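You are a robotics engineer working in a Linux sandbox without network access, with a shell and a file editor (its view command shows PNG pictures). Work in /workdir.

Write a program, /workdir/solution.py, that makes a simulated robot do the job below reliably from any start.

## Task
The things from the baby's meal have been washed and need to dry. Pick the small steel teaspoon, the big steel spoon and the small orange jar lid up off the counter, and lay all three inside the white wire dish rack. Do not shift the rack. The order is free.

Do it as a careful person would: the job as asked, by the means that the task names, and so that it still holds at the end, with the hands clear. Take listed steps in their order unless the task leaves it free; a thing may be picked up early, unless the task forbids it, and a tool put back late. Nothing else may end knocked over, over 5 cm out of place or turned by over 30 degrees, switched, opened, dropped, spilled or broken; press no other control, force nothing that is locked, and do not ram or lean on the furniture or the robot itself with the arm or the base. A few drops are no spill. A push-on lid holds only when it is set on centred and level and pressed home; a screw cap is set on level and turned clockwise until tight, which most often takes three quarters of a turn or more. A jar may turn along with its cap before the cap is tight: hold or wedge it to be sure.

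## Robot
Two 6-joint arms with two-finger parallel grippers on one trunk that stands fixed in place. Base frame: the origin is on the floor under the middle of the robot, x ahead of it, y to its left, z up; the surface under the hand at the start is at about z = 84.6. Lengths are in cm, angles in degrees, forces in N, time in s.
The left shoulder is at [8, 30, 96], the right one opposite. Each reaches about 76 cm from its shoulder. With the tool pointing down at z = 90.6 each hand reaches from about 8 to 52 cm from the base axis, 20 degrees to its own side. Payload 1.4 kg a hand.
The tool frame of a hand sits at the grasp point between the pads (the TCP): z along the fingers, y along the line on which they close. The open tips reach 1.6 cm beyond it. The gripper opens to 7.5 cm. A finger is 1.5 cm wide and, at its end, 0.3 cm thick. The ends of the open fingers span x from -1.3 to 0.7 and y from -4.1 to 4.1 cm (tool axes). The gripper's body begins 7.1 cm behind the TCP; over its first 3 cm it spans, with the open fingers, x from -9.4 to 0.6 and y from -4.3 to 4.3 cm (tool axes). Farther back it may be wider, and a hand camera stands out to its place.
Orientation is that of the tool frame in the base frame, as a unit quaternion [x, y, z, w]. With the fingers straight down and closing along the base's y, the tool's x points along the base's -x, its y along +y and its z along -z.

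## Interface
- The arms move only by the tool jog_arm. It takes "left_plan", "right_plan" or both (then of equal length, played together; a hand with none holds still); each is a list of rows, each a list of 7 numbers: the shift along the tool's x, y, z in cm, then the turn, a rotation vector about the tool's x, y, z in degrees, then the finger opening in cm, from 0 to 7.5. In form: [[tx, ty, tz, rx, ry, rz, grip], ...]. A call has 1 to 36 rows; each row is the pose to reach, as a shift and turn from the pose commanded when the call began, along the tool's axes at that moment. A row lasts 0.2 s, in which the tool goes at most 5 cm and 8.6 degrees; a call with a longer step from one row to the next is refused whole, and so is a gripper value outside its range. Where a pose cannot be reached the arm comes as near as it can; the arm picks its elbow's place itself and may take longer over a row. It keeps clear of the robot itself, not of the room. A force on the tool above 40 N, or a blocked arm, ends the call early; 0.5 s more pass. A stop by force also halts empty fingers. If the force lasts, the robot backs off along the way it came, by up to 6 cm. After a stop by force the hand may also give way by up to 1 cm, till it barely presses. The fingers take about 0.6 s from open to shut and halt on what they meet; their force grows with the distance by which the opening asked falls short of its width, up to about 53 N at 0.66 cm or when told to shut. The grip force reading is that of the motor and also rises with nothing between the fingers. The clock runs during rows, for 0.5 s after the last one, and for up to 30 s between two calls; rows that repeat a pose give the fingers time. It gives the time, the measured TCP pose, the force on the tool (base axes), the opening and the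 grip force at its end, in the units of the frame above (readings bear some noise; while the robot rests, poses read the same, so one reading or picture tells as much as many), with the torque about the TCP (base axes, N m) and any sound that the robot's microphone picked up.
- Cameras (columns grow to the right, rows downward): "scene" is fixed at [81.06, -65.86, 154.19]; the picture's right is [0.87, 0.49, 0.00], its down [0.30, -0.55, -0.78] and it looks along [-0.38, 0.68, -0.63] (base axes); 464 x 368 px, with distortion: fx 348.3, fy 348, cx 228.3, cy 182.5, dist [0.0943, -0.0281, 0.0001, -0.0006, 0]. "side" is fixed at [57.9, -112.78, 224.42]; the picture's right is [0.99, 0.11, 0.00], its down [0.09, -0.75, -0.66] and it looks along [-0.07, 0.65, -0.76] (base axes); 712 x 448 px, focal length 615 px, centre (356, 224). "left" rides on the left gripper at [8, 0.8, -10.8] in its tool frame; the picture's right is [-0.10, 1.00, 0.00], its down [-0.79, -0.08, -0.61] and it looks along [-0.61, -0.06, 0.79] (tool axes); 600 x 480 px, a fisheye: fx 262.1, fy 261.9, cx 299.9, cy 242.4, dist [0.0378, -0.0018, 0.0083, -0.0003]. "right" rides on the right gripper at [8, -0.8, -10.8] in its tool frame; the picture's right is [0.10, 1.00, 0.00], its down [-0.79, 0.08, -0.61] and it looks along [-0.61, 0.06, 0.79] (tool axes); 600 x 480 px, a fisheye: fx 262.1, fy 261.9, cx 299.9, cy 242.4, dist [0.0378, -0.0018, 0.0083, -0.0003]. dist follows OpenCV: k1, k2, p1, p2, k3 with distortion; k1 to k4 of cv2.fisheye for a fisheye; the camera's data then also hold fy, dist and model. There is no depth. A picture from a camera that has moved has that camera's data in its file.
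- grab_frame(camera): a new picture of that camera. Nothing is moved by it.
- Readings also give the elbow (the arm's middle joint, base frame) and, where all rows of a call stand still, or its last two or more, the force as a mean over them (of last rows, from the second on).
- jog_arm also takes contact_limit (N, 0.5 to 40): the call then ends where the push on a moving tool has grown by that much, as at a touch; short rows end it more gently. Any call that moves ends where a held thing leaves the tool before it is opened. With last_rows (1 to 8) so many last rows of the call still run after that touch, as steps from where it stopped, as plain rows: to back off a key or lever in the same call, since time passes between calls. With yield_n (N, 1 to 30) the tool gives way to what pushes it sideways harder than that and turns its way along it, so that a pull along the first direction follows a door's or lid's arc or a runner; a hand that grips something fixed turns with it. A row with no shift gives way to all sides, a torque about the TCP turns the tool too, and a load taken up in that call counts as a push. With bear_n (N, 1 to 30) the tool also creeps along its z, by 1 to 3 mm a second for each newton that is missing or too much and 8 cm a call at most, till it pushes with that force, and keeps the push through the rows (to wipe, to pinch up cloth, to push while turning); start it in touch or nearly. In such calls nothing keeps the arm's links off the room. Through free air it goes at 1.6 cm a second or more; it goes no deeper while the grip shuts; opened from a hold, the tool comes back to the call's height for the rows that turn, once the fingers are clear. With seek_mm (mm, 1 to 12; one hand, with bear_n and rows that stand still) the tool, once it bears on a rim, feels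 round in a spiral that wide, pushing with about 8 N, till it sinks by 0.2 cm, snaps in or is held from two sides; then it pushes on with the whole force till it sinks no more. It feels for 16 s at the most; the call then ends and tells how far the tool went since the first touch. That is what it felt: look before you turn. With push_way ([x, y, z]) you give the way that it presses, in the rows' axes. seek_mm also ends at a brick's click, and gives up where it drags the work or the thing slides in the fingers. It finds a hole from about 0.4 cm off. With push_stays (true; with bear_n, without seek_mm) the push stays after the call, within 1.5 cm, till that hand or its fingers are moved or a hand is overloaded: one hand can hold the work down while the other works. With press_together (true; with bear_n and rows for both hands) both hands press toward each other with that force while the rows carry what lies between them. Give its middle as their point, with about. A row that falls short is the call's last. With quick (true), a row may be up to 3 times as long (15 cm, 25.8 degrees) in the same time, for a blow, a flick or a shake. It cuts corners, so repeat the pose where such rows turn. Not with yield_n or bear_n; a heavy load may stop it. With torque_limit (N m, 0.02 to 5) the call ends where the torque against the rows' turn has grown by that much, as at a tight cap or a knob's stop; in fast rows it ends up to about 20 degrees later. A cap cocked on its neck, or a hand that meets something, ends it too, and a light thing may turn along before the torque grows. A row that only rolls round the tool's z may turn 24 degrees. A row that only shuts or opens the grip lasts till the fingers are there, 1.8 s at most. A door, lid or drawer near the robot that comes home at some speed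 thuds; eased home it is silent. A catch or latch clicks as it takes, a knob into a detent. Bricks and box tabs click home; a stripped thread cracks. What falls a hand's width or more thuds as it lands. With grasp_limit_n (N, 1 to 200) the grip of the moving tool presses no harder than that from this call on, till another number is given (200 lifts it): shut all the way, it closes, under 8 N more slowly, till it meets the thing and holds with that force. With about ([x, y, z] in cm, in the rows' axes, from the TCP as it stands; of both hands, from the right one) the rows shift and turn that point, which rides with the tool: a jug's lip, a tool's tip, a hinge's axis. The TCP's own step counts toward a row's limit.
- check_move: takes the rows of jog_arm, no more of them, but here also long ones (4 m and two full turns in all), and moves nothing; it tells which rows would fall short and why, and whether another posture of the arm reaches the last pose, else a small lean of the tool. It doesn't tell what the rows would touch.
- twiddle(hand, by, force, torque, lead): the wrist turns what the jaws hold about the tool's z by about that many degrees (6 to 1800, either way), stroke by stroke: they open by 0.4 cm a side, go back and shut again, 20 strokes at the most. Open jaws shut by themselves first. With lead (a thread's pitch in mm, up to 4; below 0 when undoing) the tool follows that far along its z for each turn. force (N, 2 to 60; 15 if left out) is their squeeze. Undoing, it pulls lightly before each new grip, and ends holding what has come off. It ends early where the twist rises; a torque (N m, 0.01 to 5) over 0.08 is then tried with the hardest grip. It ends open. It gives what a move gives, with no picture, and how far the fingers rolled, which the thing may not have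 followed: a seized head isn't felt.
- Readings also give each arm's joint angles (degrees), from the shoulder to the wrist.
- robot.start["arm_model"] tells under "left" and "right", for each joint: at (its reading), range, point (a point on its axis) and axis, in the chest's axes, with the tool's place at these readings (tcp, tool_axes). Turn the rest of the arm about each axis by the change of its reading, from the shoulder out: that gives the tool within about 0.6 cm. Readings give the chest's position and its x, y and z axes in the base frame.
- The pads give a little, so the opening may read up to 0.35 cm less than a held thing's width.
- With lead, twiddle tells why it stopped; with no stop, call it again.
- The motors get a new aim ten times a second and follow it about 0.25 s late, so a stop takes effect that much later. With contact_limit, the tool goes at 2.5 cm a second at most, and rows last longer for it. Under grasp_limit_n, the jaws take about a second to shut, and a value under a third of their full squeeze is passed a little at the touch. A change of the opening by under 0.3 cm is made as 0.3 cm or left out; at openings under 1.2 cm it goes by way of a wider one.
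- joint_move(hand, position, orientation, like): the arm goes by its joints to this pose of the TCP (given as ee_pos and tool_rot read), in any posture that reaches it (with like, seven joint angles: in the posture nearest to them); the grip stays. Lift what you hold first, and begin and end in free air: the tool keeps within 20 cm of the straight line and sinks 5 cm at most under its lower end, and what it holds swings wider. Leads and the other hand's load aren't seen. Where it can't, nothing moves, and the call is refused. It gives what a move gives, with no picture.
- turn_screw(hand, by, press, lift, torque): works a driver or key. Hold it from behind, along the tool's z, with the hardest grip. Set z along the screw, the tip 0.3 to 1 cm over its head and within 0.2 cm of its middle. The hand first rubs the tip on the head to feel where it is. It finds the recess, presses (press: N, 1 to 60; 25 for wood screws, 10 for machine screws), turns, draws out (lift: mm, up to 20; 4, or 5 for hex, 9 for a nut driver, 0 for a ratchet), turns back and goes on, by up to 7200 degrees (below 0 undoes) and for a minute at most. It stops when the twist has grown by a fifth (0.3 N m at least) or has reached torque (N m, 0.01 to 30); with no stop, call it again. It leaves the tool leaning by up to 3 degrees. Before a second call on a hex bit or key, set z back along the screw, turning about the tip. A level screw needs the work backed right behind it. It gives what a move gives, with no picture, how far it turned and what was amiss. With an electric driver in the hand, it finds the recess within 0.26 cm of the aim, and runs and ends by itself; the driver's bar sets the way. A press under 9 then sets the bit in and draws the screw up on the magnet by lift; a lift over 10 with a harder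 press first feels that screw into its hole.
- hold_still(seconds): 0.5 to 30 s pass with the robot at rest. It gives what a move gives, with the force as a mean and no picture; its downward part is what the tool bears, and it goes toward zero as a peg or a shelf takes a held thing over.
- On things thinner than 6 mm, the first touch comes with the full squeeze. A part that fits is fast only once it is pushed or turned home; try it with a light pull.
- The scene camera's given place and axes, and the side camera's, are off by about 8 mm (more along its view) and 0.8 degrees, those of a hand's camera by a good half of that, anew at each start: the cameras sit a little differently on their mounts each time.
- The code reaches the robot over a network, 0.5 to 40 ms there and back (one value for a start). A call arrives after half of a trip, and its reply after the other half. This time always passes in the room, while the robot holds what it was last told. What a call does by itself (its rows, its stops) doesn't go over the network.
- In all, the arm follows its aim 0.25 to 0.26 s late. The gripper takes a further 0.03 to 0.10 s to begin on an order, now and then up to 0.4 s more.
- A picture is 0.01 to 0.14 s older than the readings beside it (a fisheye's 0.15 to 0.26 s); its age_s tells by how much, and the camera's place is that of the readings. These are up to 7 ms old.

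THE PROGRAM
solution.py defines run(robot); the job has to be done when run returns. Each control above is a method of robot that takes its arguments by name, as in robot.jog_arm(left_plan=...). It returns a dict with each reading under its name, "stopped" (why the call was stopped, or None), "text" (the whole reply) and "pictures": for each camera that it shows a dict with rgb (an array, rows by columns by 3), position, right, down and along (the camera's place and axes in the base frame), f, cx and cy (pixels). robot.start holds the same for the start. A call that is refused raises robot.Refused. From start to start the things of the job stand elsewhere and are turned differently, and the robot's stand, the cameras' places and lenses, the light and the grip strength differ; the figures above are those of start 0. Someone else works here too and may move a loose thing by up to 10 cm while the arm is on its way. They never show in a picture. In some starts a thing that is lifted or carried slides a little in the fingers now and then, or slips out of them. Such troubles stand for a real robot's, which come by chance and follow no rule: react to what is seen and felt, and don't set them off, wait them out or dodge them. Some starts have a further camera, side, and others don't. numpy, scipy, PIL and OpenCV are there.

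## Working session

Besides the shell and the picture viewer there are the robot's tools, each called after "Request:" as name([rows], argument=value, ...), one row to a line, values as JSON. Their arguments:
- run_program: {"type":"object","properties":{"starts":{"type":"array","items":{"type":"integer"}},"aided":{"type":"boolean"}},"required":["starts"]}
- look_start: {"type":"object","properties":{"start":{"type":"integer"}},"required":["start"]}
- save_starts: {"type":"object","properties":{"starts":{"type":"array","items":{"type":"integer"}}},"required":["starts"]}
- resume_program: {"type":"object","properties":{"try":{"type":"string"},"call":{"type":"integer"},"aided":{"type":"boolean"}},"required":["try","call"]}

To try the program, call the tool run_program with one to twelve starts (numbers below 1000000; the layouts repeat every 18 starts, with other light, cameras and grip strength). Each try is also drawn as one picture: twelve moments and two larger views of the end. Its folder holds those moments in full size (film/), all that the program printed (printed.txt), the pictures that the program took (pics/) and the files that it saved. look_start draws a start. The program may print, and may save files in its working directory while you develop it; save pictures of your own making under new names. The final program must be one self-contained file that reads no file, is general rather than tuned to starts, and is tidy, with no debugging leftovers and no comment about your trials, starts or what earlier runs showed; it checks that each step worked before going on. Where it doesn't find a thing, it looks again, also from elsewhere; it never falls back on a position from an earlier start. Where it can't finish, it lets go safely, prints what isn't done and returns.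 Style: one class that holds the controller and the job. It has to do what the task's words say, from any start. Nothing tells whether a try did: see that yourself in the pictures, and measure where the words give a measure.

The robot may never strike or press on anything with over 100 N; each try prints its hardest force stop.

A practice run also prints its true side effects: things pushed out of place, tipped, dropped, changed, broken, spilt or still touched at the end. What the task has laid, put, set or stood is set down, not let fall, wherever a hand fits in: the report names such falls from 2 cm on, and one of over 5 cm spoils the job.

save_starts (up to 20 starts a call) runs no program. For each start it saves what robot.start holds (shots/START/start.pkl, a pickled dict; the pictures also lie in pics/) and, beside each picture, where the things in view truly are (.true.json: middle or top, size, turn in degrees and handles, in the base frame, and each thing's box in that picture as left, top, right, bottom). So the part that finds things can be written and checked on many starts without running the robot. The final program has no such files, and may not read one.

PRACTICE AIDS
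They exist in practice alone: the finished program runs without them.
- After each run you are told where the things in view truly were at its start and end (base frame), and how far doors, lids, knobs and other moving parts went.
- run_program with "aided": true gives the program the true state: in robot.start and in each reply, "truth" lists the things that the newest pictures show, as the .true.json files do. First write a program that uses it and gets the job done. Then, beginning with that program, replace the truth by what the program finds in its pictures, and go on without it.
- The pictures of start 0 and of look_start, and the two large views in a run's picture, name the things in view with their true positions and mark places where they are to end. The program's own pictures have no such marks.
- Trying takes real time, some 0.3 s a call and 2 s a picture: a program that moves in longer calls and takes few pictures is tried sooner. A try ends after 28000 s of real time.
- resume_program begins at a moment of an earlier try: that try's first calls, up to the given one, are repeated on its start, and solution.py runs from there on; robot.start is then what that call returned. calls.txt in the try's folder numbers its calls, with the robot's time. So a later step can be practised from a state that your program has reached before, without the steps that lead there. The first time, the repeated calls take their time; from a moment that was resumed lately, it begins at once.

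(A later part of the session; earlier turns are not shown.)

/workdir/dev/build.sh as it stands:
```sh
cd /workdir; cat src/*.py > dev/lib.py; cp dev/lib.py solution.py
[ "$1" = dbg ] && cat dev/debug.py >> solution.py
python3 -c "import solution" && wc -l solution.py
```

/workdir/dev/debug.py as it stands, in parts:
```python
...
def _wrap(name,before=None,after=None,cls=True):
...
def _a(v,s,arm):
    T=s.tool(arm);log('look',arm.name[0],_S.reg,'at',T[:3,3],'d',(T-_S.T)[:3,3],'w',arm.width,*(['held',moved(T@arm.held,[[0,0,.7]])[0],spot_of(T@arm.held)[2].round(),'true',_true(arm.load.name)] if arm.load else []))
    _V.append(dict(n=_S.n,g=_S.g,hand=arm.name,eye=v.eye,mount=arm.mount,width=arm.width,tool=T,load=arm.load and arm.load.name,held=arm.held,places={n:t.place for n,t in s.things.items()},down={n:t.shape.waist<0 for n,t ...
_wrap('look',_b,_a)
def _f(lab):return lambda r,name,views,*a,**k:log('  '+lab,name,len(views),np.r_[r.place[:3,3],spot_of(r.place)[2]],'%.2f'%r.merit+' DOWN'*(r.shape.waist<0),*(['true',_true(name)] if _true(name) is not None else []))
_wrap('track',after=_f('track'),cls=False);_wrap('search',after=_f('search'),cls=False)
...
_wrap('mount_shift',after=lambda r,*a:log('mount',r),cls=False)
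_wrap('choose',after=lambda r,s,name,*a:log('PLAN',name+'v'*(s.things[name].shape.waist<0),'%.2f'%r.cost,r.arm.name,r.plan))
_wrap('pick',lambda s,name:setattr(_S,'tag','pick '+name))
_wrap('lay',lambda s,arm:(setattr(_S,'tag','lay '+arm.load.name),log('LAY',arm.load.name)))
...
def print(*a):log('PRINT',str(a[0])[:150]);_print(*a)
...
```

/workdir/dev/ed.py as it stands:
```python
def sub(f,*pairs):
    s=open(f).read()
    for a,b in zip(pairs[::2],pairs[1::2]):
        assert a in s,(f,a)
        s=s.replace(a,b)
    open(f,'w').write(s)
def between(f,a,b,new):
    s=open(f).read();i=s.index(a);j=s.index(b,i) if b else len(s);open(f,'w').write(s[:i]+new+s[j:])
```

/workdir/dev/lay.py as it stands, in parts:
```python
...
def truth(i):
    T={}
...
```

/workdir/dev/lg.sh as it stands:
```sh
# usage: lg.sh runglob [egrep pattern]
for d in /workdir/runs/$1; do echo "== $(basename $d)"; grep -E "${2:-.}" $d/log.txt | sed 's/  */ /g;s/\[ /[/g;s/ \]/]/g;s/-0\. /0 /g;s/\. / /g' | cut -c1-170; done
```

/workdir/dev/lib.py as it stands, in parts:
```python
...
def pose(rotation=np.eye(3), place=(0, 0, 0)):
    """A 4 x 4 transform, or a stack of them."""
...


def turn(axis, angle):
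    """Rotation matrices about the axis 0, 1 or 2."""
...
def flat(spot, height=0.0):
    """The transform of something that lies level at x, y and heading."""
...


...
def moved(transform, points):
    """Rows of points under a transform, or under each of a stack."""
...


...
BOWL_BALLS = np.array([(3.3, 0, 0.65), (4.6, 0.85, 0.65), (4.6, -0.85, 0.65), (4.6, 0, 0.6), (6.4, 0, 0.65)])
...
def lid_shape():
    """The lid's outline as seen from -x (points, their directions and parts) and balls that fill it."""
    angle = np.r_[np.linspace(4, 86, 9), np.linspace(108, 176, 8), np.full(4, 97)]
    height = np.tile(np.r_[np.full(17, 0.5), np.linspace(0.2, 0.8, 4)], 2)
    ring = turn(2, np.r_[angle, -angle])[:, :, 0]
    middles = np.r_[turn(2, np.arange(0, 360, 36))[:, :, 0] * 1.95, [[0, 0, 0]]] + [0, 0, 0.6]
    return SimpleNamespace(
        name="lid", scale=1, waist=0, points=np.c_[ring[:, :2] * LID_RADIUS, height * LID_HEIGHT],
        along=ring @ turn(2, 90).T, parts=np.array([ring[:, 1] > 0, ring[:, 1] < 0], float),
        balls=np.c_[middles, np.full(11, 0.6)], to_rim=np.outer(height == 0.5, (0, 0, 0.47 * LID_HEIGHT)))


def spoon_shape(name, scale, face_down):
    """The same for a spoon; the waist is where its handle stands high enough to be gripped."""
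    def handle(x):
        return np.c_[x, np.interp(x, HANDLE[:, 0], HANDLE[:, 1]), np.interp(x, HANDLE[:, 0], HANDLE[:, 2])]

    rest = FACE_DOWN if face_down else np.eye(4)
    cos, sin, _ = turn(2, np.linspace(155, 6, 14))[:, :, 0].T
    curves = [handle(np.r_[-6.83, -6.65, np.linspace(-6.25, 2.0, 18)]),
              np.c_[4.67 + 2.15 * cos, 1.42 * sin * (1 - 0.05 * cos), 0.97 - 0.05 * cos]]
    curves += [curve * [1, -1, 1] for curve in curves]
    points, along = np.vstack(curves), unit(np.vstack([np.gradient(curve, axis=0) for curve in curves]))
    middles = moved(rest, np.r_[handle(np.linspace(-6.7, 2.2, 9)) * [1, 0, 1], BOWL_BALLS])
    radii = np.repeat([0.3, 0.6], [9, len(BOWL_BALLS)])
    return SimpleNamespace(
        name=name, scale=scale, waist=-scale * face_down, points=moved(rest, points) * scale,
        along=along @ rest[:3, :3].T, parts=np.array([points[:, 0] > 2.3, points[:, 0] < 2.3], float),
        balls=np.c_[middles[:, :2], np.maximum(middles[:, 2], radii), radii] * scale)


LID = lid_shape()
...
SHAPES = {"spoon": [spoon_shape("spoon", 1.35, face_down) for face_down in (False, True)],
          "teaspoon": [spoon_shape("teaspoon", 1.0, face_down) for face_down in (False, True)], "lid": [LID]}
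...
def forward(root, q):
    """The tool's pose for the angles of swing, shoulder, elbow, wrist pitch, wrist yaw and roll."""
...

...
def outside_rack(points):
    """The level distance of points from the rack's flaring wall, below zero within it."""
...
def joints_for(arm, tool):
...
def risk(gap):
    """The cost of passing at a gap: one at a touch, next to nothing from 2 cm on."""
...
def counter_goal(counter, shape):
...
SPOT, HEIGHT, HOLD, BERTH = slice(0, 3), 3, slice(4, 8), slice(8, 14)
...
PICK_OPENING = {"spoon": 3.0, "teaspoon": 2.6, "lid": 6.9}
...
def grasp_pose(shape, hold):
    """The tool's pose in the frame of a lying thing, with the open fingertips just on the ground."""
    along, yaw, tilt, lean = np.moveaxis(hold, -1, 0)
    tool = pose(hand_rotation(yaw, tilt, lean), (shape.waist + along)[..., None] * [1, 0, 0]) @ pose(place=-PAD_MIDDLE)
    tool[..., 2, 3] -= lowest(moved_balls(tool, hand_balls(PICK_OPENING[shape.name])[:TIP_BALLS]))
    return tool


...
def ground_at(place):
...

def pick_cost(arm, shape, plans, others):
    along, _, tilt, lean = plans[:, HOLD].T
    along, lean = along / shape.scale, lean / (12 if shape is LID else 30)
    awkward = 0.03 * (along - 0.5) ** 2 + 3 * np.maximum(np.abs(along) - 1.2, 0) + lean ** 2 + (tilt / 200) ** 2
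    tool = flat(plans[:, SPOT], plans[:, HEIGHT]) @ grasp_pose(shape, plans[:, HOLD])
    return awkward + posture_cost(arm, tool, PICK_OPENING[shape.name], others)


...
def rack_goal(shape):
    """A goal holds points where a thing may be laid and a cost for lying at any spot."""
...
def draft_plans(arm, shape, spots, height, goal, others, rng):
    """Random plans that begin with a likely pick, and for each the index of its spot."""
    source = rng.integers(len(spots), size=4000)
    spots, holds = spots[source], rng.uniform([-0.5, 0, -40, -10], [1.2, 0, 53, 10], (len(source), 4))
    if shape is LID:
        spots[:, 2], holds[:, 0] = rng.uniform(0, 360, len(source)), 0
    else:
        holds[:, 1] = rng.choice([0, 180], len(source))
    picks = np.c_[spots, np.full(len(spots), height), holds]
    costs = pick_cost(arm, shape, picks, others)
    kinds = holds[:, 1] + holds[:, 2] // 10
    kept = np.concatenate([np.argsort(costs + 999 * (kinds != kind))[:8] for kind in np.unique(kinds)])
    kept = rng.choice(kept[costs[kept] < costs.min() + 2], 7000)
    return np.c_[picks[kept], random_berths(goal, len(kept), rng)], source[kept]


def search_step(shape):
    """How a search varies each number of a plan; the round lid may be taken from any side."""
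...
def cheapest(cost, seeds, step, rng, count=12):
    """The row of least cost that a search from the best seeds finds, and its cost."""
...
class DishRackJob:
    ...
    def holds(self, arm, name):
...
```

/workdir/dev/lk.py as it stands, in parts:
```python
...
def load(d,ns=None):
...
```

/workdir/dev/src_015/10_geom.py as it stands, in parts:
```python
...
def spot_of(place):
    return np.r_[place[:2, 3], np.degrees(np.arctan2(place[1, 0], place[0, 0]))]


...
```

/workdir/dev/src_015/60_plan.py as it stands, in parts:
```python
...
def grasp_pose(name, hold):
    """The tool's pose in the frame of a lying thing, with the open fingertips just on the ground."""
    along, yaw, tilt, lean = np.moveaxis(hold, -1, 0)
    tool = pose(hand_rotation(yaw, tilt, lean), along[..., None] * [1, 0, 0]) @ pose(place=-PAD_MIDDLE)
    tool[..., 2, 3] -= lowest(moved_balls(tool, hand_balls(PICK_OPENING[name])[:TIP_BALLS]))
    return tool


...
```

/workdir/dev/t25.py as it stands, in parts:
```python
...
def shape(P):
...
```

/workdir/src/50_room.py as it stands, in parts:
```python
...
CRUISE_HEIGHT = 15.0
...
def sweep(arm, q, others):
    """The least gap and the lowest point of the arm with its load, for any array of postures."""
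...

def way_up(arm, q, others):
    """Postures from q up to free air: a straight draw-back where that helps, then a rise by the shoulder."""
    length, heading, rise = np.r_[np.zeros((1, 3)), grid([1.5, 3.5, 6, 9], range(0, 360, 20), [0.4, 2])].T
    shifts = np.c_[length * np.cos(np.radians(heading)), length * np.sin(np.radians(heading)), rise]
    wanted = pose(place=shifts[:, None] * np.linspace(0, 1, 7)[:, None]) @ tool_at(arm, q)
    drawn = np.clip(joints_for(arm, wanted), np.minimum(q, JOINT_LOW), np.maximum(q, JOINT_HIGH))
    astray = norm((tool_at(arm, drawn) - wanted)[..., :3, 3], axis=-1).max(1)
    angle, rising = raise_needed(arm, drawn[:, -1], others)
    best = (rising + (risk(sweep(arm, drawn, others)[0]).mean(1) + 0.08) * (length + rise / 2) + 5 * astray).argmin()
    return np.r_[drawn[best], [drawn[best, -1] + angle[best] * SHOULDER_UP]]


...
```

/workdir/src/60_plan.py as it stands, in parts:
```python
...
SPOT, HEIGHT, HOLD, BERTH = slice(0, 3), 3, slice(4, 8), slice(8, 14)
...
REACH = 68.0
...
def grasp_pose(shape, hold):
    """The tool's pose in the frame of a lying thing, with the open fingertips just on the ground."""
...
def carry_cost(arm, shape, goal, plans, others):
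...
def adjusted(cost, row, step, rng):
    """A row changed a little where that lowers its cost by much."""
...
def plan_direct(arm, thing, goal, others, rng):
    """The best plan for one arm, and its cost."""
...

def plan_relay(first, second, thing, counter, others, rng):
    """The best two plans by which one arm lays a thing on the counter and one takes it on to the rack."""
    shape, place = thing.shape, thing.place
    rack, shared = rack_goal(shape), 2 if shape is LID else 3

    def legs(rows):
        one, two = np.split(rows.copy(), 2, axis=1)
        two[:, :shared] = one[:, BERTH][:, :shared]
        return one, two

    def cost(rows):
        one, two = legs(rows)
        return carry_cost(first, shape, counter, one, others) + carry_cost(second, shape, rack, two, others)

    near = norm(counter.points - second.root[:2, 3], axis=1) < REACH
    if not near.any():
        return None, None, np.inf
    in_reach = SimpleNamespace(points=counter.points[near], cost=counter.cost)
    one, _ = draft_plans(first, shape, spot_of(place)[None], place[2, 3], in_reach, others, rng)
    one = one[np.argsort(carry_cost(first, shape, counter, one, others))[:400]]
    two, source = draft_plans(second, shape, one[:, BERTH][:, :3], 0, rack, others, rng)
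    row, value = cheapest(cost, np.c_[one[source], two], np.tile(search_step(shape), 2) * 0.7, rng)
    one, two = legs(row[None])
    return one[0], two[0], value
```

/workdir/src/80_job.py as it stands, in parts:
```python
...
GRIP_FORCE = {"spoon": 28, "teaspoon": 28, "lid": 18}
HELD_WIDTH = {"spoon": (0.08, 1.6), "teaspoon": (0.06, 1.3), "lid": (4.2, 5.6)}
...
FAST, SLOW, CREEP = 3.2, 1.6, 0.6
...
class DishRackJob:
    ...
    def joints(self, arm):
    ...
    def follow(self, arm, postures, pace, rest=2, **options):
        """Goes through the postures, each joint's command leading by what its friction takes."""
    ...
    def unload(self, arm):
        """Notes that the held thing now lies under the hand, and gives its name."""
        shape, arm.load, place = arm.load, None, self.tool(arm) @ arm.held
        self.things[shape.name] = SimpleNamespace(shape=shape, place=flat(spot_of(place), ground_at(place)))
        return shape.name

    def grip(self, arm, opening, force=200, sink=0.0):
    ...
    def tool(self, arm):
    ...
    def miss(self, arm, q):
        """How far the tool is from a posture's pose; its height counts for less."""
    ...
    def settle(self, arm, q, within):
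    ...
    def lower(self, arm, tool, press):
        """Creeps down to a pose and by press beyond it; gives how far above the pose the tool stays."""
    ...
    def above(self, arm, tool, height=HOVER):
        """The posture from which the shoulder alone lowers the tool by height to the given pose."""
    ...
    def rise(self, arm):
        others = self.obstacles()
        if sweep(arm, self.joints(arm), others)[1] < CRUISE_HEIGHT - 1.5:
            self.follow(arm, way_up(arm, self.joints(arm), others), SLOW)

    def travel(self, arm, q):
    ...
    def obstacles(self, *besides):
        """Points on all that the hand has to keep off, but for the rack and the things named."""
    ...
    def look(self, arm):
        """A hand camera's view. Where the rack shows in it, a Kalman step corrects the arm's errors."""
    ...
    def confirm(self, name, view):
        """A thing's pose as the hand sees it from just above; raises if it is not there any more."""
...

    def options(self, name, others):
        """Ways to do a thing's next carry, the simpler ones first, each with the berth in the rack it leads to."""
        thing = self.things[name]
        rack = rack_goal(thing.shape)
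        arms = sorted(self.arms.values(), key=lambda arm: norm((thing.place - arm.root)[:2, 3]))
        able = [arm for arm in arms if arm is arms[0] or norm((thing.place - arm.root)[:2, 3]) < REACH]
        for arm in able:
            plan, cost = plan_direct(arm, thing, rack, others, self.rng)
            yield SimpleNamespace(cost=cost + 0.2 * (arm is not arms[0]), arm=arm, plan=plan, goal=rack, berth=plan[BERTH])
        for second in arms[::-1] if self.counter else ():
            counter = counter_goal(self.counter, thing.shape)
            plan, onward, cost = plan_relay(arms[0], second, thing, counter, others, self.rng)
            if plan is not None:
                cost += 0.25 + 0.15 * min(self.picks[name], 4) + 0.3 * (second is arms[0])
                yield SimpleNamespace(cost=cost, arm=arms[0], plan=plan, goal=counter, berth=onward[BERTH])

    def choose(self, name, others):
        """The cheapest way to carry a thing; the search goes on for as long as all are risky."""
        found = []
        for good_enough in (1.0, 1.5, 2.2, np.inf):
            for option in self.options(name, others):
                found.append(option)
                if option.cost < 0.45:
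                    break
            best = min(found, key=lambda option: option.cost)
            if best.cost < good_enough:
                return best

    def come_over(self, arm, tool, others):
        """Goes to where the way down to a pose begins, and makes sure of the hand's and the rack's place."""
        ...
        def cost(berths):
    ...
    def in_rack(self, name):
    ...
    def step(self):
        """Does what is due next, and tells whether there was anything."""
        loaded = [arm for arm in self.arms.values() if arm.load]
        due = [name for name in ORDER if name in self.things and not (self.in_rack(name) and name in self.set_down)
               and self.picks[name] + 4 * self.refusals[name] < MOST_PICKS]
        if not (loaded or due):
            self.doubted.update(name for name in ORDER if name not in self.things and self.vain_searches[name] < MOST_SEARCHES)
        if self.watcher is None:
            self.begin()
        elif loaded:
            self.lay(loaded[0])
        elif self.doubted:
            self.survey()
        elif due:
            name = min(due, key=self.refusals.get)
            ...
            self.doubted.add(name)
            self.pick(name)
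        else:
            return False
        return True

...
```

Request:
resume_program(try="015_start103", call=218)

```text
start 103: the program ran to its end; ended at 1169 s after 113 calls; force stops 0; side effects: none; picture: runs/019_start103/film.png
truly, at the start (base frame, cm): teaspoon middle [46.4, -10.9, 86.3], turned -176.0 degrees; dish rack middle [54.2, 14.9, 91.9], turned -89.0 degrees; spoon middle [47.8, -28.9, 86.5], turned 70.0 degrees; lid middle [59.4, -6.5, 86.2], turned -89.0 degrees; onion end middle [57.3, 52.5, 87.4], turned -19.0 degrees; chopping board middle [62.9, 55.3, 86.2], turned -87.0 degrees; lemon peel middle [65.6, 52.7, 87.4], turned -64.0 degrees; baby bottle middle [72.8, -20.9, 90.2], turned -114.0 degrees; jar lid middle [70.7, -12.1, 86.3], turned -89.0 degrees; electric kettle middle [75.3, -43.9, 95.3], turned -130.0 degrees; kettle switch middle [70.2, -50.1, 104.4], turned to 0.0 degrees (shut 0.0, open 12.0); baby bottle hood middle [80.0, -25.2, 89.0], turned -69.0 degrees; teal teat ring middle [80.0, -25.2, 88.3], turned -69.0 degrees; kettle lid middle [77.0, -41.9, 104.1], turned to -0.0 degrees (shut 0.0, open 80.0); milk powder jar middle [73.8, -2.9, 90.3], turned -89.0 degrees; left middle cupboard door middle [42.3, 29.9, 46.3], turned to 0.0 degrees (shut 0.0, open 92.0)
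truly, at the end (base frame, cm): teaspoon middle [46.9, -3.7, 86.5], turned 171.0 degrees; dish rack middle [54.4, 15.2, 91.9], turned -88.0 degrees; spoon middle [47.7, 7.8, 88.9], turned -65.0 degrees; lid middle [47.3, 20.4, 88.6], turned -92.0 degrees; onion end middle [57.3, 52.5, 87.4], turned -19.0 degrees; kettle switch middle [70.2, -50.1, 104.4], turned to 0.0 degrees (shut 0.0, open 12.0); chopping board middle [62.9, 55.3, 86.2], turned -87.0 degrees; lemon peel middle [65.6, 52.7, 87.4], turned -64.0 degrees; kettle lid middle [77.0, -41.9, 104.1], turned to -0.0 degrees (shut 0.0, open 80.0)
truly, parts that move: kettle switch turns from 0 (shut) to 12 (open) degrees: 0 at the start, 0 to 0 on the way, 0 at the end; kettle lid turns from 0 (shut) to 80 (open) degrees: -0 at the start, -0 to -0 on the way, -0 at the end; left middle cupboard door turns from 0 (shut) to 92 (open) degrees: 0 at the start, 0 to 0 on the way, 0 at the end; right middle cupboard door turns from 0 (shut) to 92 (open) degrees: 16.2 at the start, 16.2 to 16.2 on the way, 16.2 at the end
the fingers missed the teaspoon
the right arm was stopped: stopped in row 8 (right hand): the held thing left the tool; the commanded pose is now the measured one
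there is no safe way to take the teaspoon
there is no safe way to take the teaspoon
there is no safe way to take the teaspoon
not done: the teaspoon is not in the rack
```

```bash
cd /workdir && sh dev/lg.sh '019*' 'PLAN|PRINT|teaspoon|grip|lower' | cut -c1-110
```

```text
== 019_start103
 15 search teaspoon 2 [20.8 -8.4 0 -86.1] 0.65 DOWN
 20 PLAN lid 0.87 right [21.8 4.4 176.4 0 0 0 49.3 -1.9 -5 -6.7 174.2 -1.4 0.6 -0.1]
 20 PLAN spoon 1.90 left [-4.8 -3.3 -172.7 2.3 1.4 0 11.7 -13.3 7.2 -6.7 17.3 -1.6 11.6 -0.2]
 27 lower 2 [0 0.2 0.2] lead 1.9 F [-5.0, 0.2, 2.7] gap -0.1
 28 grip (0, 28) 0.0 0.55 27.3
 35 lower 1 [0.1 0 0.3] lead 1.6 F [-3.7, 2.2, 0.5] gap 2.2
 36 grip (1.5,) 0.0 1.53 0.1
 42 PLAN teaspoonv 2.00 left [20.8 -8.4 -86.1 0 1.2 180 49.3 25.5 4.8 -4 198 -12.8 6.8 0.1]
 47 track teaspoon 1 [20.7 -8.6 0 -86.3] 0.53 DOWN
 47 search teaspoon 1 [20.6 -8.5 0 -85.9] 0.53 DOWN
 49 lower 1 [-0.1 0 -0.2] lead 1.8 F [0.6, -2.9, 4.4] gap 0.3
 50 grip (0, 28) 0.5 0.0 19.2
 51 grip (2.6,) -0.5 2.6 0.1
 52 PRINT the fingers missed the teaspoon
 58 search teaspoon 2 [20.5 -8.2 0 -90.2] 0.55 DOWN
 58 track teaspoon 2 [20.5 -8.1 0 -89.8] 0.58 DOWN
 58 PLAN teaspoonv 1.81 right [20.5 -8.1 -89.8 0 0.8 180 1.6 25.1 5.8 -3.9 198.1 0.9 1.3 0.4]
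 63 track teaspoon 1 [20.7 -8 0 -93.5] 0.56
 63 search teaspoon 1 [20.6 -8.2 0 -104.4] 0.63 DOWN
 66 track teaspoon 1 [20.6 -8 0 -93.4] 0.53
 66 search teaspoon 1 [20.7 -8.1 0 -100.2] 0.57 DOWN
 67 lower 1 [-0.2 0.2 -0.] lead 0.1 F [-4.7, -3.6, 2.3] gap 0.4
 68 PRINT the right arm was stopped: stopped in row 8 (right hand): the held thing left the tool; the commande
 73 search teaspoon 2 [18.7 -7.8 0 -101.8] 0.57 DOWN
 73 track teaspoon 2 [18.6 -7.8 0 -101.1] 0.53 DOWN
 73 PLAN teaspoonv 20.24 left [18.6 -7.8 -101.1 0 0.8 180 17.5 2.5 4.8 -5 192.5 0.4 0.8 0.]
 73 PRINT there is no safe way to take the teaspoon
 77 search teaspoon 2 [18.5 -8.2 0 -99.8] 0.44 DOWN
 77 track teaspoon 2 [18.5 -8.2 0 -99.5] 0.44 DOWN
 77 PLAN lid 1.03 right [21.8 4.4 174.4 0 0 0 49.3 1.2 -5 -7 169.2 -2.9 4.6 0.2]
 84 lower 1 [0 0.1 0.1] lead 0.9 F [6.7, 0.5, 3.1] gap 1.3
 85 grip (0, 18) 0.0 4.99 14.8
 95 lower 1 [-0.3 0 -0.3] lead -1.1 F [-1.9, -1.2, 1.4] gap 0.4
 96 grip (6.2,) 0.0 6.19 0.1
103 PLAN teaspoonv 20.19 left [18.5 -8.2 -99.5 0 1.1 180 17.9 4.9 4.2 -3.9 179.9 1 -4.7 -0.1]
103 PRINT there is no safe way to take the teaspoon
108 search teaspoon 2 [25.4 -14.3 0 -174.8] 0.29
108 track teaspoon 2 [18.6 -8 0 -99.4] 0.62 DOWN
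108 PLAN teaspoonv 20.26 left [18.6 -8 -99.4 0 1.1 180 19.8 7.1 5.3 -4 199.2 0.7 -3.8 -0.1]
108 PRINT there is no safe way to take the teaspoon
112 search teaspoon 2 [18.4 -7.8 0 -94.8] 0.56
112 track teaspoon 2 [18.6 -7.9 0 -102.9] 0.60 DOWN
113 PRINT not done: the teaspoon is not in the rack
```

```bash
cd /workdir && cat > /tmp/e.py <<'E'
import sys,re;sys.path.insert(0,'dev')
from ed import *
sub('src/30_things.py',' waist=0,','',' waist=-scale * face_down,','','"""The same for a spoon; the waist is where its handle stands high enough to be gripped."""','"""The same for a spoon, with the spine of its handle."""',
'''    middles = moved(rest, np.r_[handle(np.linspace(-6.7, 2.2, 9)) * [1, 0, 1], BOWL_BALLS])
    radii = np.repeat([0.3, 0.6], [9, len(BOWL_BALLS)])
''','''    spine = moved(rest, handle(np.linspace(-6.7, 2.2, 9)) * [1, 0, 1])
    middles, radii = np.r_[spine, moved(rest, BOWL_BALLS)], np.repeat([0.3, 0.6], [len(spine), len(BOWL_BALLS)])
''','scale=scale, points','scale=scale, spine=spine, points')
f='src/60_plan.py'
sub(f,'(shape.waist + along)[..., None]','along[..., None]')
between(f,'def pick_cost','    tool = flat(plans','''def hold_cost(shape, holds):
    """A cost for a poor hold: with a leaning hand, or where the fingertips hardly reach below a handle."""
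    along, _, tilt, lean = holds.T
    if shape is LID:
        return (lean / 12) ** 2 + (tilt / 200) ** 2
    along = along / shape.scale
    upper_tip = (PICK_OPENING[shape.name] / 2 + 0.5) * np.abs(np.sin(np.radians(lean)))
    overlap = shape.scale * np.interp(along, shape.spine[:, 0], shape.spine[:, 2]) - upper_tip
    return (2 * risk(2 * overlap) + 0.012 * (along - 0.5) ** 2 + 3 * np.maximum(np.abs(along + 2.3) - 3.5, 0)
            + (lean / 36) ** 2 + (tilt / 200) ** 2)


def pick_cost(arm, shape, plans, others):
''')
sub(f,'return awkward + posture_cost','return hold_cost(shape, plans[:, HOLD]) + posture_cost',
'''    spots, holds = spots[source], rng.uniform([-0.5, 0, -40, -10], [1.2, 0, 53, 10], (len(source), 4))
    if shape is LID:
        spots[:, 2], holds[:, 0] = rng.uniform(0, 360, len(source)), 0
    else:
        holds[:, 1] = rng.choice([0, 180], len(source))
''','''    spots, holds = spots[source], rng.uniform([0, 0, -40, -10], [0, 0, 53, 10], (len(source), 4))
    if shape is LID:
        spots[:, 2] = rng.uniform(0, 360, len(source))
    else:
        holds[:, 0] = shape.scale * (1.2 - 7 * rng.random(len(source)) ** 2)
        holds[:, 1], holds[:, 3] = rng.choice([0, 180], len(source)), rng.normal(0, 12, len(source))
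''')
sub('dev/debug.py','t.shape.waist<0','t.shape is not SHAPES[n][0]','r.shape.waist<0','r.shape is not SHAPES[name][0]','s.things[name].shape.waist<0','s.things[name].shape is not SHAPES[name][0]')
E
python3 /tmp/e.py; sh dev/build.sh dbg; cat > dev/p3.py <<'E'
import sys;sys.path.insert(0,'dev')
from lib import *
from lay import truth
np.set_printoptions(precision=1,suppress=True,linewidth=200,formatter={'float':lambda x:'%.0f'%x if abs(x)>15 else '%.1f'%x})
rng=np.random.default_rng(0)
def setup(i):
    T=truth(i);t=T['dish rack'];W=flat([*t['centre'][:2],t['yaw']],t['foot_top_z'][0])
    return {h:SimpleNamespace(root=inv(W)@pose(place=[6,y,96]),offset=np.zeros(6),width=0,load=None) for h,y in(('L',30),('R',-30))}
none=cKDTree([[999.,0,0]])
def best(arm,shape,spot,h=0):
    d,_=draft_plans(arm,shape,np.array([spot],float),h,rack_goal(shape),none,rng)
    return cheapest(lambda p:pick_cost(arm,shape,p,none),d,search_step(shape),rng)
if __name__=='__main__':
  for i in (13,2):
    A=setup(i)
    print('lid',[(x,round(best(A['R'],LID,(x,3,0))[1],1)) for x in(21.5,21,20.5,20,19.5,19,18.5)])
    for k in 0,1:
      for hd in(-90,-45,0,45,90,135,180,225):
        print('tea',k,hd,' '.join('%g:%.1f'%(x,best(A['R'],SHAPES['teaspoon'][k],(x,-4,hd))[1]) for x in(22,21,20,19,18,16)))
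E
python3 dev/p3.py | sed 's/np.float64//g'
cat > dev/t44.py <<'E'
import sys;sys.path.insert(0,'dev')
from lk import *
for d in sorted(glob.glob('runs/015*')):
    K=pickle.load(open(d+'/looks.pkl','rb'));o=[]
    for j in pickle.load(open(d+'/jogs.pkl','rb')):
        if j['load'] and len(j['cmd'])>8:
            k=min((k for k in K if k['hand']==j['hand']),key=lambda k:abs(k['n']-j['n']))
            root=k['tool']@inv(forward(np.eye(4),k['q']));P=forward(root,j['cmd'])[:,:3,3]
            if P[:,2].min()>12:o.append('%s%s %.0f/%.0f/%.0f z%.0f'%(j['load'][0],j['hand'][0],P[0,1],P[:,1].min(),P[-1,1],P[:,2].max()))
    print(d,o)
E
python3 dev/t44.py
```

```text
1555 solution.py
lid [(21.5, (0.2)), (21, (0.2)), (20.5, (0.2)), (20, (0.3)), (19.5, (0.4)), (19, (0.8)), (18.5, (1.5))]
tea 0 -90 22:0.8 21:1.4 20:2.9 19:7.3 18:19.7 16:11.4
tea 0 -45 22:0.3 21:0.5 20:0.8 19:2.4 18:5.8 16:12.8
tea 0 0 22:0.1 21:0.2 20:0.2 19:0.2 18:0.6 16:3.5
tea 0 45 22:0.5 21:0.6 20:0.8 19:2.0 18:5.4 16:5.4
tea 0 90 22:0.8 21:1.4 20:2.9 19:7.3 18:19.6 16:19.3
tea 0 135 22:0.5 21:0.8 20:1.3 19:2.0 18:2.5 16:6.5
tea 0 180 22:0.2 21:0.2 20:0.3 19:0.4 18:0.6 16:1.3
tea 0 225 22:0.5 21:0.7 20:1.2 19:2.1 18:3.7 16:5.5
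tea 1 -90 22:0.7 21:1.2 20:2.6 19:6.3 18:20.0 16:5.3
tea 1 -45 22:0.8 21:1.4 20:2.3 19:4.4 18:8.9 16:15.2
tea 1 0 22:0.3 21:0.3 20:0.5 19:0.7 18:1.2 16:4.1
tea 1 45 22:0.6 21:1.1 20:2.1 19:4.3 18:9.4 16:5.8
tea 1 90 22:0.7 21:1.2 20:2.5 19:6.3 18:19.9 16:16.0
tea 1 135 22:0.3 21:0.3 20:0.4 19:0.6 18:0.7 16:2.0
tea 1 180 22:0.2 21:0.2 20:0.2 19:0.3 18:0.3 16:0.5
tea 1 225 22:0.5 21:0.5 20:0.6 19:0.7 18:0.9 16:1.9
lid [(21.5, (0.3)), (21, (0.5)), (20.5, (0.7)), (20, (1.0)), (19.5, (1.4)), (19, (1.9)), (18.5, (3.4))]
tea 0 -90 22:0.8 21:1.4 20:2.9 19:7.3 18:19.6 16:19.6
tea 0 -45 22:0.3 21:0.5 20:0.8 19:2.4 18:5.8 16:19.7
tea 0 0 22:0.1 21:0.2 20:0.3 19:0.8 18:2.5 16:15.3
tea 0 45 22:0.7 21:0.8 20:1.1 19:2.3 18:5.7 16:19.9
tea 0 90 22:0.8 21:1.4 20:3.0 19:7.3 18:19.6 16:19.6
tea 0 135 22:0.5 21:0.8 20:1.3 19:2.0 18:2.5 16:6.5
tea 0 180 22:0.2 21:0.3 20:0.5 19:0.7 18:1.0 16:1.9
tea 0 225 22:0.7 21:1.1 20:1.7 19:3.0 18:6.1 16:12.6
tea 1 -90 22:0.7 21:1.2 20:2.7 19:6.3 18:19.7 16:9.8
tea 1 -45 22:0.8 21:1.3 20:2.3 19:4.4 18:8.9 16:19.8
tea 1 0 22:0.4 21:0.6 20:0.9 19:1.4 18:3.2 16:15.3
tea 1 45 22:0.9 21:1.5 20:2.9 19:6.5 18:11.1 16:20.4
tea 1 90 22:0.7 21:1.2 20:2.5 19:6.3 18:19.8 16:19.7
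tea 1 135 22:0.3 21:0.3 20:0.4 19:0.6 18:0.7 16:2.0
tea 1 180 22:0.2 21:0.2 20:0.2 19:0.3 18:0.4 16:0.7
tea 1 225 22:0.6 21:0.7 20:0.8 19:0.9 18:1.1 16:2.4
runs/015_start100 ['sr -5/-5/-5 z18', 'tl -6/-8/-8 z21', 'lr 4/-7/-7 z19']
runs/015_start103 ['sr -8/-8/-5 z19', 'sl -5/-6/-6 z19', 'lr 3/-8/-8 z19']
runs/015_start106 ['sr -2/-6/-6 z19', 'tl -11/-11/-6 z20', 'lr 4/-4/-4 z19', 'll -3/-7/-7 z19']
runs/015_start108 ['sr -1/-6/-6 z19', 'tr -5/-5/-2 z19', 'tl -2/-8/-8 z19', 'lr 5/-7/-7 z18']
runs/015_start98 ['sr 1/-5/-5 z18', 'tr -11/-11/-6 z26', 'lr 5/-8/-8 z17']
runs/015_start99 ['sr -7/-7/-5 z21', 'tl -9/-9/-7 z20', 'lr 3/-7/-7 z18']
```

```bash
cd /workdir && cat > /tmp/e.py <<'E'
import sys,re;sys.path.insert(0,'dev')
from ed import *
sub('src/10_geom.py','    return np.r_[place[:2, 3], np.degrees(np.arctan2(place[1, 0], place[0, 0]))]',
'''    heading = np.degrees(np.arctan2(place[..., 1, 0], place[..., 0, 0]))
    return np.stack([place[..., 0, 3], place[..., 1, 3], heading], -1)''')
sub('src/50_room.py','''def way_up(arm, q, others):
    """Postures from q up to free air: a straight draw-back where that helps, then a rise by the shoulder."""
''','''def way_up(arm, q, others, open_ground=None):
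    """Postures from q up to free air: a straight draw-back where that helps, then a rise by the shoulder.

    A load is drawn clear of the rack and the counter's edge first, if the open ground is given as a goal.
    """
''','''    best = (rising + (risk(sweep(arm, drawn, others)[0]).mean(1) + 0.08) * (length + rise / 2) + 5 * astray).argmin()
''','''    cost = rising + (risk(sweep(arm, drawn, others)[0]).mean(1) + 0.08) * (length + rise / 2) + 5 * astray
    if open_ground:
        cost += np.log1p(open_ground.cost(spot_of(wanted[:, -1] @ arm.held))) + 0.02 * length * (rise < 1)
    best = cost.argmin()
''')
sub('src/80_job.py','''        others = self.obstacles()
        if sweep(arm, self.joints(arm), others)[1] < CRUISE_HEIGHT - 1.5:
            self.follow(arm, way_up(arm, self.joints(arm), others), SLOW)
''','''        others, off_counter = self.obstacles(), arm.load and self.counter and not ground_at(self.tool(arm))
        if sweep(arm, self.joints(arm), others)[1] < CRUISE_HEIGHT - 1.5:
            open_ground = counter_goal(self.counter, arm.load) if off_counter else None
            self.follow(arm, way_up(arm, self.joints(arm), others, open_ground), SLOW)
''')
E
python3 /tmp/e.py; sh dev/build.sh dbg
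```

```text
1563 solution.py
```

Request:
resume_program(try="015_start103", call=218)

```text
start 103: the program ran to its end; ended at 1382 s after 206 calls; force stops 0; side effects: none; picture: runs/020_start103/film.png
truly, at the start (base frame, cm): teaspoon middle [46.4, -10.9, 86.3], turned -176.0 degrees; dish rack middle [54.2, 14.9, 91.9], turned -89.0 degrees; spoon middle [47.8, -28.9, 86.5], turned 70.0 degrees; lid middle [59.4, -6.5, 86.2], turned -89.0 degrees; onion end middle [57.3, 52.5, 87.4], turned -19.0 degrees; chopping board middle [62.9, 55.3, 86.2], turned -87.0 degrees; lemon peel middle [65.6, 52.7, 87.4], turned -64.0 degrees; baby bottle middle [72.8, -20.9, 90.2], turned -114.0 degrees; jar lid middle [70.7, -12.1, 86.3], turned -89.0 degrees; electric kettle middle [75.3, -43.9, 95.3], turned -130.0 degrees; kettle switch middle [70.2, -50.1, 104.4], turned to 0.0 degrees (shut 0.0, open 12.0); baby bottle hood middle [80.0, -25.2, 89.0], turned -69.0 degrees; teal teat ring middle [80.0, -25.2, 88.3], turned -69.0 degrees; kettle lid middle [77.0, -41.9, 104.1], turned to -0.0 degrees (shut 0.0, open 80.0); milk powder jar middle [73.8, -2.9, 90.3], turned -89.0 degrees; left middle cupboard door middle [42.3, 29.9, 46.3], turned to 0.0 degrees (shut 0.0, open 92.0)
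truly, at the end (base frame, cm): teaspoon middle [50.6, 12.2, 88.8], turned -110.0 degrees; dish rack middle [54.5, 15.6, 91.9], turned -89.0 degrees; spoon middle [51.7, 21.2, 88.9], turned 104.0 degrees; lid middle [46.7, 17.4, 88.6], turned -80.0 degrees; onion end middle [57.3, 52.5, 87.4], turned -19.0 degrees; kettle switch middle [70.2, -50.1, 104.4], turned to 0.0 degrees (shut 0.0, open 12.0); chopping board middle [62.9, 55.3, 86.2], turned -87.0 degrees; lemon peel middle [65.6, 52.7, 87.4], turned -64.0 degrees; kettle lid middle [77.0, -41.9, 104.1], turned to -0.0 degrees (shut 0.0, open 80.0)
truly, parts that move: kettle switch turns from 0 (shut) to 12 (open) degrees: 0 at the start, 0 to 0 on the way, 0 at the end; kettle lid turns from 0 (shut) to 80 (open) degrees: -0 at the start, -0 to -0 on the way, -0 at the end; left middle cupboard door turns from 0 (shut) to 92 (open) degrees: 0 at the start, 0 to 0 on the way, 0 at the end; right middle cupboard door turns from 0 (shut) to 92 (open) degrees: 16.2 at the start, 16.2 to 16.2 on the way, 16.2 at the end; narrow cupboard door turns from 0 (shut) to 92 (open) degrees: 0 at the start, 0 to 0 on the way, 0 at the end
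the fingers missed the teaspoon
the fingers missed the teaspoon
the fingers missed the teaspoon
the teaspoon does not get down to its place
the teaspoon slipped out of the hand
```

```bash
cd /workdir && sh dev/lg.sh '020*' 'PLAN|PRINT|teaspoon|grip|lower' | cut -c1-110
```

```text
== 020_start103
 15 search teaspoon 2 [21 -8.6 0 -85.7] 0.65 DOWN
 20 PLAN lid 0.77 right [22 4.3 171.7 0 0 0 49.4 2.1 -2 -7.3 182.8 -1.1 -2.4 -0.5]
 20 PLAN spoon 1.16 left [-4.9 -3.3 -172.6 2.3 1.6 0 -4.4 -19.1 -5.3 -3.2 186.6 -0.5 -3.2 -0.3]
 29 lower 2 [-0.1 0.1 0.2] lead 1.6 F [-4.4, 0.0, 3.1] gap 0.7
 30 grip (0, 28) 0.0 0.47 27.1
 38 lower 2 [0 0.8 0.9] lead 2.3 F [-5.2, 0.7, 4.8] gap 1.2
 39 grip (1.5,) 0.0 1.51 0.0
 46 PLAN teaspoonv 1.93 right [21 -8.6 -85.7 0 -2.8 180 31.4 24.2 8.3 -3.2 204.9 1.4 -1.9 -0.4]
 52 track teaspoon 1 [21 -8.9 0 -87.7] 0.68 DOWN
 52 search teaspoon 1 [21 -8.7 0 -86.9] 0.67 DOWN
 56 lower 2 [-0.1 0.3 0.1] lead 0.8 F [-2.3, -2.0, 1.4] gap 0.6
 57 grip (0, 28) 0.5 0.0 3.0
 58 grip (2.6,) -0.5 2.6 0.0
 59 PRINT the fingers missed the teaspoon
 64 search teaspoon 2 [20.2 -8.3 0 -89.3] 0.59
 64 track teaspoon 2 [20.2 -8.3 0 -89.2] 0.58
 64 PLAN teaspoon 2.86 right [20.2 -8.3 -89.2 0 1.2 180 4.9 25.5 8.2 -3.3 197.8 2.7 3.4 0.2]
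 69 track teaspoon 1 [20.2 -8.3 0 -89.3] 0.54
 69 search teaspoon 1 [20.1 -8.5 0 -98.3] 0.54 DOWN
 74 lower 1 [0 0.5 0.1] lead 0.8 F [-4.9, -2.1, 2.4] gap 0.1
 75 grip (0, 28) 0.5 0.0 8.4
 76 grip (2.6,) -0.5 2.55 0.1
 77 PRINT the fingers missed the teaspoon
 82 search teaspoon 2 [20.5 -8.2 0 -89.] 0.55
 82 track teaspoon 2 [20.4 -8.2 0 -88.7] 0.56
 82 PLAN teaspoon 2.44 right [20.4 -8.2 -88.7 0 1.2 180 6.6 24.9 7.9 -3.5 199.9 -0.3 4.2 0.1]
 87 track teaspoon 1 [20.6 -8.3 0 -91.] 0.55 DOWN
 87 search teaspoon 1 [20.5 -8.2 0 -89.1] 0.51
 91 lower 2 [0.1 0.1 0.] lead 1.1 F [-4.6, -1.2, 1.3] gap 0.6
 92 grip (0, 28) 0.5 0.0 3.1
 93 grip (2.6,) -0.5 2.6 0.0
 94 PRINT the fingers missed the teaspoon
 99 search teaspoon 2 [20.1 -8.3 0 -90.5] 0.50 DOWN
 99 track teaspoon 2 [20.2 -8.4 0 -90.5] 0.50 DOWN
 99 PLAN teaspoonv 2.92 right [20.2 -8.4 -90.5 0 -4.4 180 32.2 27.4 8.3 -3.4 205.7 7.2 1.3 0.2]
104 track teaspoon 1 [20.1 -8.7 0 -91.] 0.62 DOWN
104 search teaspoon 1 [20.1 -8.3 0 -89.] 0.57 DOWN
110 lower 2 [-0.2 0.1 0.1] lead 1.4 F [0.0, -2.0, 4.5] gap -0.1
111 grip (0, 28) 0.6 0.21 27.5
112 LAY teaspoon
119 lower 1 [-0.2 -0.1 1.3] lead 2.0 F [-0.8, -2.8, 0.5] gap 1.0
119 PRINT the teaspoon does not get down to its place
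119 LAY teaspoon
129 lower 2 [0 0.3 0.2] lead 0.9 F [-3.8, 0.1, -1.1] gap 3.0
130 grip (1.3,) 0.0 1.27 0.0
136 search teaspoon 2 [54.5 0.8 0 -160.] 0.82 DOWN
136 track teaspoon 2 [54.5 0.8 0 -160.3] 0.77 DOWN
136 PLAN teaspoonv 0.73 right [54.5 0.8 -160.3 0 -1.7 180 30.4 -3.6 4.6 -3.6 342.6 -0.7 18.5 0.3]
144 track teaspoon 1 [54.5 0.5 0 -160.] 0.54 DOWN
144 search teaspoon 1 [54.4 0.3 0 -162.3] 0.59
148 lower 1 [0 0.2 0.] lead 0.4 F [-7.1, 0.6, -1.0] gap 3.0
149 grip (0, 28) 0.1 0.57 27.2
150 PRINT the teaspoon slipped out of the hand
155 search teaspoon 2 [56.1 1.8 0 -162.4] 0.79 DOWN
155 track teaspoon 2 [56.1 1.8 0 -162.4] 0.78 DOWN
155 PLAN teaspoonv 0.77 right [56.1 1.8 -162.4 0 -1.7 180 34.8 -2.4 4.1 -4.2 338.6 1.1 10 0.]
163 track teaspoon 1 [56.1 1.4 0 -164.2] 0.55
163 search teaspoon 1 [56.3 1.4 0 -162.4] 0.54 DOWN
166 lower 1 [0 0 -0.1] lead 0.7 F [1.6, 1.1, 0.7] gap 3.0
167 grip (0, 28) 0.0 0.6 26.8
168 LAY teaspoon
174 lower 1 [-0.1 0.2 0.2] lead 0.6 F [6.1, 6.4, 1.9] gap 1.2
175 grip (1.3,) 0.0 1.3 0.0
182 search teaspoon 2 [3.6 -4 2.3 -22.1] 0.81 DOWN
182 track teaspoon 2 [3.5 -4 2.3 -21.9] 0.81 DOWN
182 PLAN lid 0.84 right [22 4.3 172.8 0 0 0 49.2 2.5 -2 -7.4 182.8 -1.3 -2.5 0.3]
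189 lower 1 [0 0.3 0.1] lead 1.3 F [1.2, -0.4, 1.8] gap 1.6
190 grip (0, 18) 0.0 4.99 14.9
197 lower 1 [0 -0.2 -0.1] lead 0.7 F [-1.4, -2.1, 0.5] gap 1.3
198 grip (6.2,) 0.0 6.16 0.0
205 search teaspoon 2 [3.5 -4 2.3 -21.4] 0.80 DOWN
205 track teaspoon 2 [3.5 -4 2.3 -21.4] 0.80 DOWN
```

```bash
cd /workdir && cat > /tmp/e.py <<'E'
import sys,re;sys.path.insert(0,'dev')
from ed import *
f='src/60_plan.py'
sub(f,'+ (lean / 36) ** 2 + (tilt','+ (lean / 36) ** 2 + (lean / 24) ** 8 + (tilt',
'def plan_relay','''def plan_rake(arm, thing, counter, others, rng):
    """The best plan to set both fingertips behind a handle and draw it out onto the open counter, and its cost."""
    spot, count = spot_of(thing.place), 8000
    holds = rng.uniform((-5 * thing.shape.scale, 75, -35, 0), (1.2, 105, 50, 0), (count, 4))
    holds[:, 1] *= rng.choice([-1, 1], count)
    ways = turn(2, spot[2] + rng.uniform(55, 125, count) * rng.choice([-1, 1], count))[:, :, 0]
    plans = np.c_[spot - 0.7 * ways, np.zeros(count), holds, spot + 5 * ways, np.zeros((count, 3))]
    costs = carry_cost(arm, thing.shape, counter, plans, others) - hold_cost(thing.shape, holds) + 0.03 * (1.2 - holds[:, 0])
    return plans[costs.argmin()], costs.min()


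def plan_relay''')
f='src/80_job.py'
between(f,'    def options','    def choose','''    def options(self, name, others):
        """Ways to do a thing's next move, the simpler ones first, each with the berth in the rack it leads to."""
        def option(cost, arm, plan, goal, berth):
            return SimpleNamespace(cost=cost, arm=arm, plan=plan, goal=goal, berth=berth)

        thing = self.things[name]
        rack, delay = rack_goal(thing.shape), 0.15 * min(self.picks[name], 4)
        near, far = sorted(self.arms.values(), key=lambda arm: norm((thing.place - arm.root)[:2, 3]))
        for arm in (near, far) if norm((thing.place - far.root)[:2, 3]) < REACH else (near,):
            plan, cost = plan_direct(arm, thing, rack, others, self.rng)
            yield option(cost + 0.2 * (arm is far), arm, plan, rack, plan[BERTH])
        if not self.counter:
            return
        counter = counter_goal(self.counter, thing.shape)
        for second in far, near:
            plan, onward, cost = plan_relay(near, second, thing, counter, others, self.rng)
            if plan is not None:
                yield option(cost + 0.25 + delay + 0.3 * (second is near), near, plan, counter, onward[BERTH])
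        if name != "lid" and not self.in_rack(name) and outside_rack(thing.place[:3, 3]) < 4:
            plan, cost = plan_rake(near, thing, counter, others, self.rng)
            yield option(cost + 0.8 + delay, near, plan, None, None)

''')
between(f,'    def pick','    def lay','''    def handle(self, name):
        """Picks a thing up, or rakes it clear of the rack where it cannot be gripped as it lies."""
        if name == "lid":
            self.kept_free = np.zeros((0, 3))
        chosen = self.choose(name, self.obstacles(name))
        if chosen.cost > 5:
            self.refusals[name] += 1
            raise RuntimeError(f"there is no safe way to take the {name}")
        self.picks[name] += 1
        tool = self.approach(name, chosen)
        if chosen.goal:
            self.pick(name, chosen, tool)
        else:
            self.rake(chosen, tool)

    def approach(self, name, chosen):
        """Goes just above a thing and looks at it again from there; gives the tool's pose for taking hold."""
        arm, thing, others = chosen.arm, self.things[name], self.obstacles(name)
        change = np.eye(4)

        def target():
            return change @ flat(chosen.plan[SPOT], chosen.plan[HEIGHT]) @ grasp_pose(thing.shape, chosen.plan[HOLD])

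        self.rise(arm)
        arm.opening = arm.width = PICK_OPENING[name]
        self.come_over(arm, target(), others)
        if chosen.goal:
            chosen.plan = adjusted(lambda plans: carry_cost(arm, thing.shape, chosen.goal, plans, others),
                                   chosen.plan, search_step(thing.shape), self.rng)
        self.follow(arm, way_up(arm, self.above(arm, target()), others)[::-1], SLOW)
        for _ in range(2):
            change = self.confirm(name, self.look(arm)) @ inv(thing.place)
            off = self.miss(arm, self.above(arm, target()))
            self.settle(arm, self.above(arm, target()), 0.2)
            if off < 0.8:
                break
        return target()

    def pick(self, name, chosen, tool):
        arm = chosen.arm
        landed = self.lower(arm, tool, 0.3) < 0.9
        if landed:
            tip_rise = abs(tool[2, 1]) * (PICK_OPENING[name] - HELD_WIDTH[name][0]) / 2
            self.grip(arm, 0, GRIP_FORCE[name], sink=0 if self.in_rack(name) else tip_rise)
        if not (landed and self.holds(arm, name)):
            self.grip(arm, PICK_OPENING[name], sink=-0.5)
            self.follow(arm, [self.above(arm, tool)], SLOW)
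            raise RuntimeError(f"the fingers missed the {name}")
        self.set_down.discard(name)
        self.hard_to_see.discard(name)
        arm.load, arm.goal, arm.berth = self.things.pop(name).shape, chosen.goal, chosen.plan[BERTH]
        arm.held = inv(grasp_pose(arm.load, chosen.plan[HOLD]))
        self.rise(arm)

    def rake(self, chosen, tool):
        arm, shift = chosen.arm, chosen.plan[BERTH][:3] - chosen.plan[SPOT]
        self.lower(arm, tool, 0.1)
        drawn = pose(place=np.linspace(0, shift, 6)[1:]) @ tool
        self.follow(arm, [*joints_for(arm, drawn), self.above(arm, drawn[-2])], CREEP)
        self.rise(arm)

''')
sub(f,'            self.pick(name)\n','            self.handle(name)\n',
'self.things[shape.name] = SimpleNamespace(shape=shape, place=flat(spot_of(place), ground_at(place)))',
'''spot = spot_of(place) * [1, 1, shape is not LID]
        self.things[shape.name] = SimpleNamespace(shape=shape, place=flat(spot, ground_at(place)))''')
sub('dev/debug.py',"_wrap('pick',","_wrap('handle',","r.arm.name,r.plan","r.arm.name+' RAKE'*(r.goal is None),r.plan")
E
python3 /tmp/e.py; sh dev/build.sh dbg
```

```text
1602 solution.py
```

Request:
resume_program(try="015_start103", call=218)

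```text
start 103: the program ran to its end; ended at 1024 s after 101 calls; force stops 0; side effects: none; picture: runs/021_start103/film.png
truly, at the start (base frame, cm): teaspoon middle [46.4, -10.9, 86.3], turned -176.0 degrees; dish rack middle [54.2, 14.9, 91.9], turned -89.0 degrees; spoon middle [47.8, -28.9, 86.5], turned 70.0 degrees; lid middle [59.4, -6.5, 86.2], turned -89.0 degrees; onion end middle [57.3, 52.5, 87.4], turned -19.0 degrees; chopping board middle [62.9, 55.3, 86.2], turned -87.0 degrees; lemon peel middle [65.6, 52.7, 87.4], turned -64.0 degrees; baby bottle middle [72.8, -20.9, 90.2], turned -114.0 degrees; jar lid middle [70.7, -12.1, 86.3], turned -89.0 degrees; electric kettle middle [75.3, -43.9, 95.3], turned -130.0 degrees; kettle switch middle [70.2, -50.1, 104.4], turned to 0.0 degrees (shut 0.0, open 12.0); baby bottle hood middle [80.0, -25.2, 89.0], turned -69.0 degrees; teal teat ring middle [80.0, -25.2, 88.3], turned -69.0 degrees; kettle lid middle [77.0, -41.9, 104.1], turned to -0.0 degrees (shut 0.0, open 80.0); milk powder jar middle [73.8, -2.9, 90.3], turned -89.0 degrees; left middle cupboard door middle [42.3, 29.9, 46.3], turned to 0.0 degrees (shut 0.0, open 92.0)
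truly, at the end (base frame, cm): teaspoon middle [51.9, 6.5, 88.8], turned 120.0 degrees; dish rack middle [54.5, 15.4, 91.9], turned -88.0 degrees; spoon middle [51.4, 20.7, 88.9], turned 107.0 degrees; lid middle [47.3, 17.3, 88.6], turned -86.0 degrees; onion end middle [57.3, 52.5, 87.4], turned -19.0 degrees; kettle switch middle [70.2, -50.1, 104.4], turned to 0.0 degrees (shut 0.0, open 12.0); chopping board middle [62.9, 55.3, 86.2], turned -87.0 degrees; lemon peel middle [65.6, 52.7, 87.4], turned -64.0 degrees; kettle lid middle [77.0, -41.9, 104.1], turned to -0.0 degrees (shut 0.0, open 80.0)
truly, parts that move: kettle switch turns from 0 (shut) to 12 (open) degrees: 0 at the start, 0 to 0 on the way, 0 at the end; kettle lid turns from 0 (shut) to 80 (open) degrees: -0 at the start, -0 to -0 on the way, -0 at the end; left middle cupboard door turns from 0 (shut) to 92 (open) degrees: 0 at the start, 0 to 0 on the way, 0 at the end; right middle cupboard door turns from 0 (shut) to 92 (open) degrees: 16.2 at the start, 16.2 to 16.2 on the way, 16.2 at the end
```

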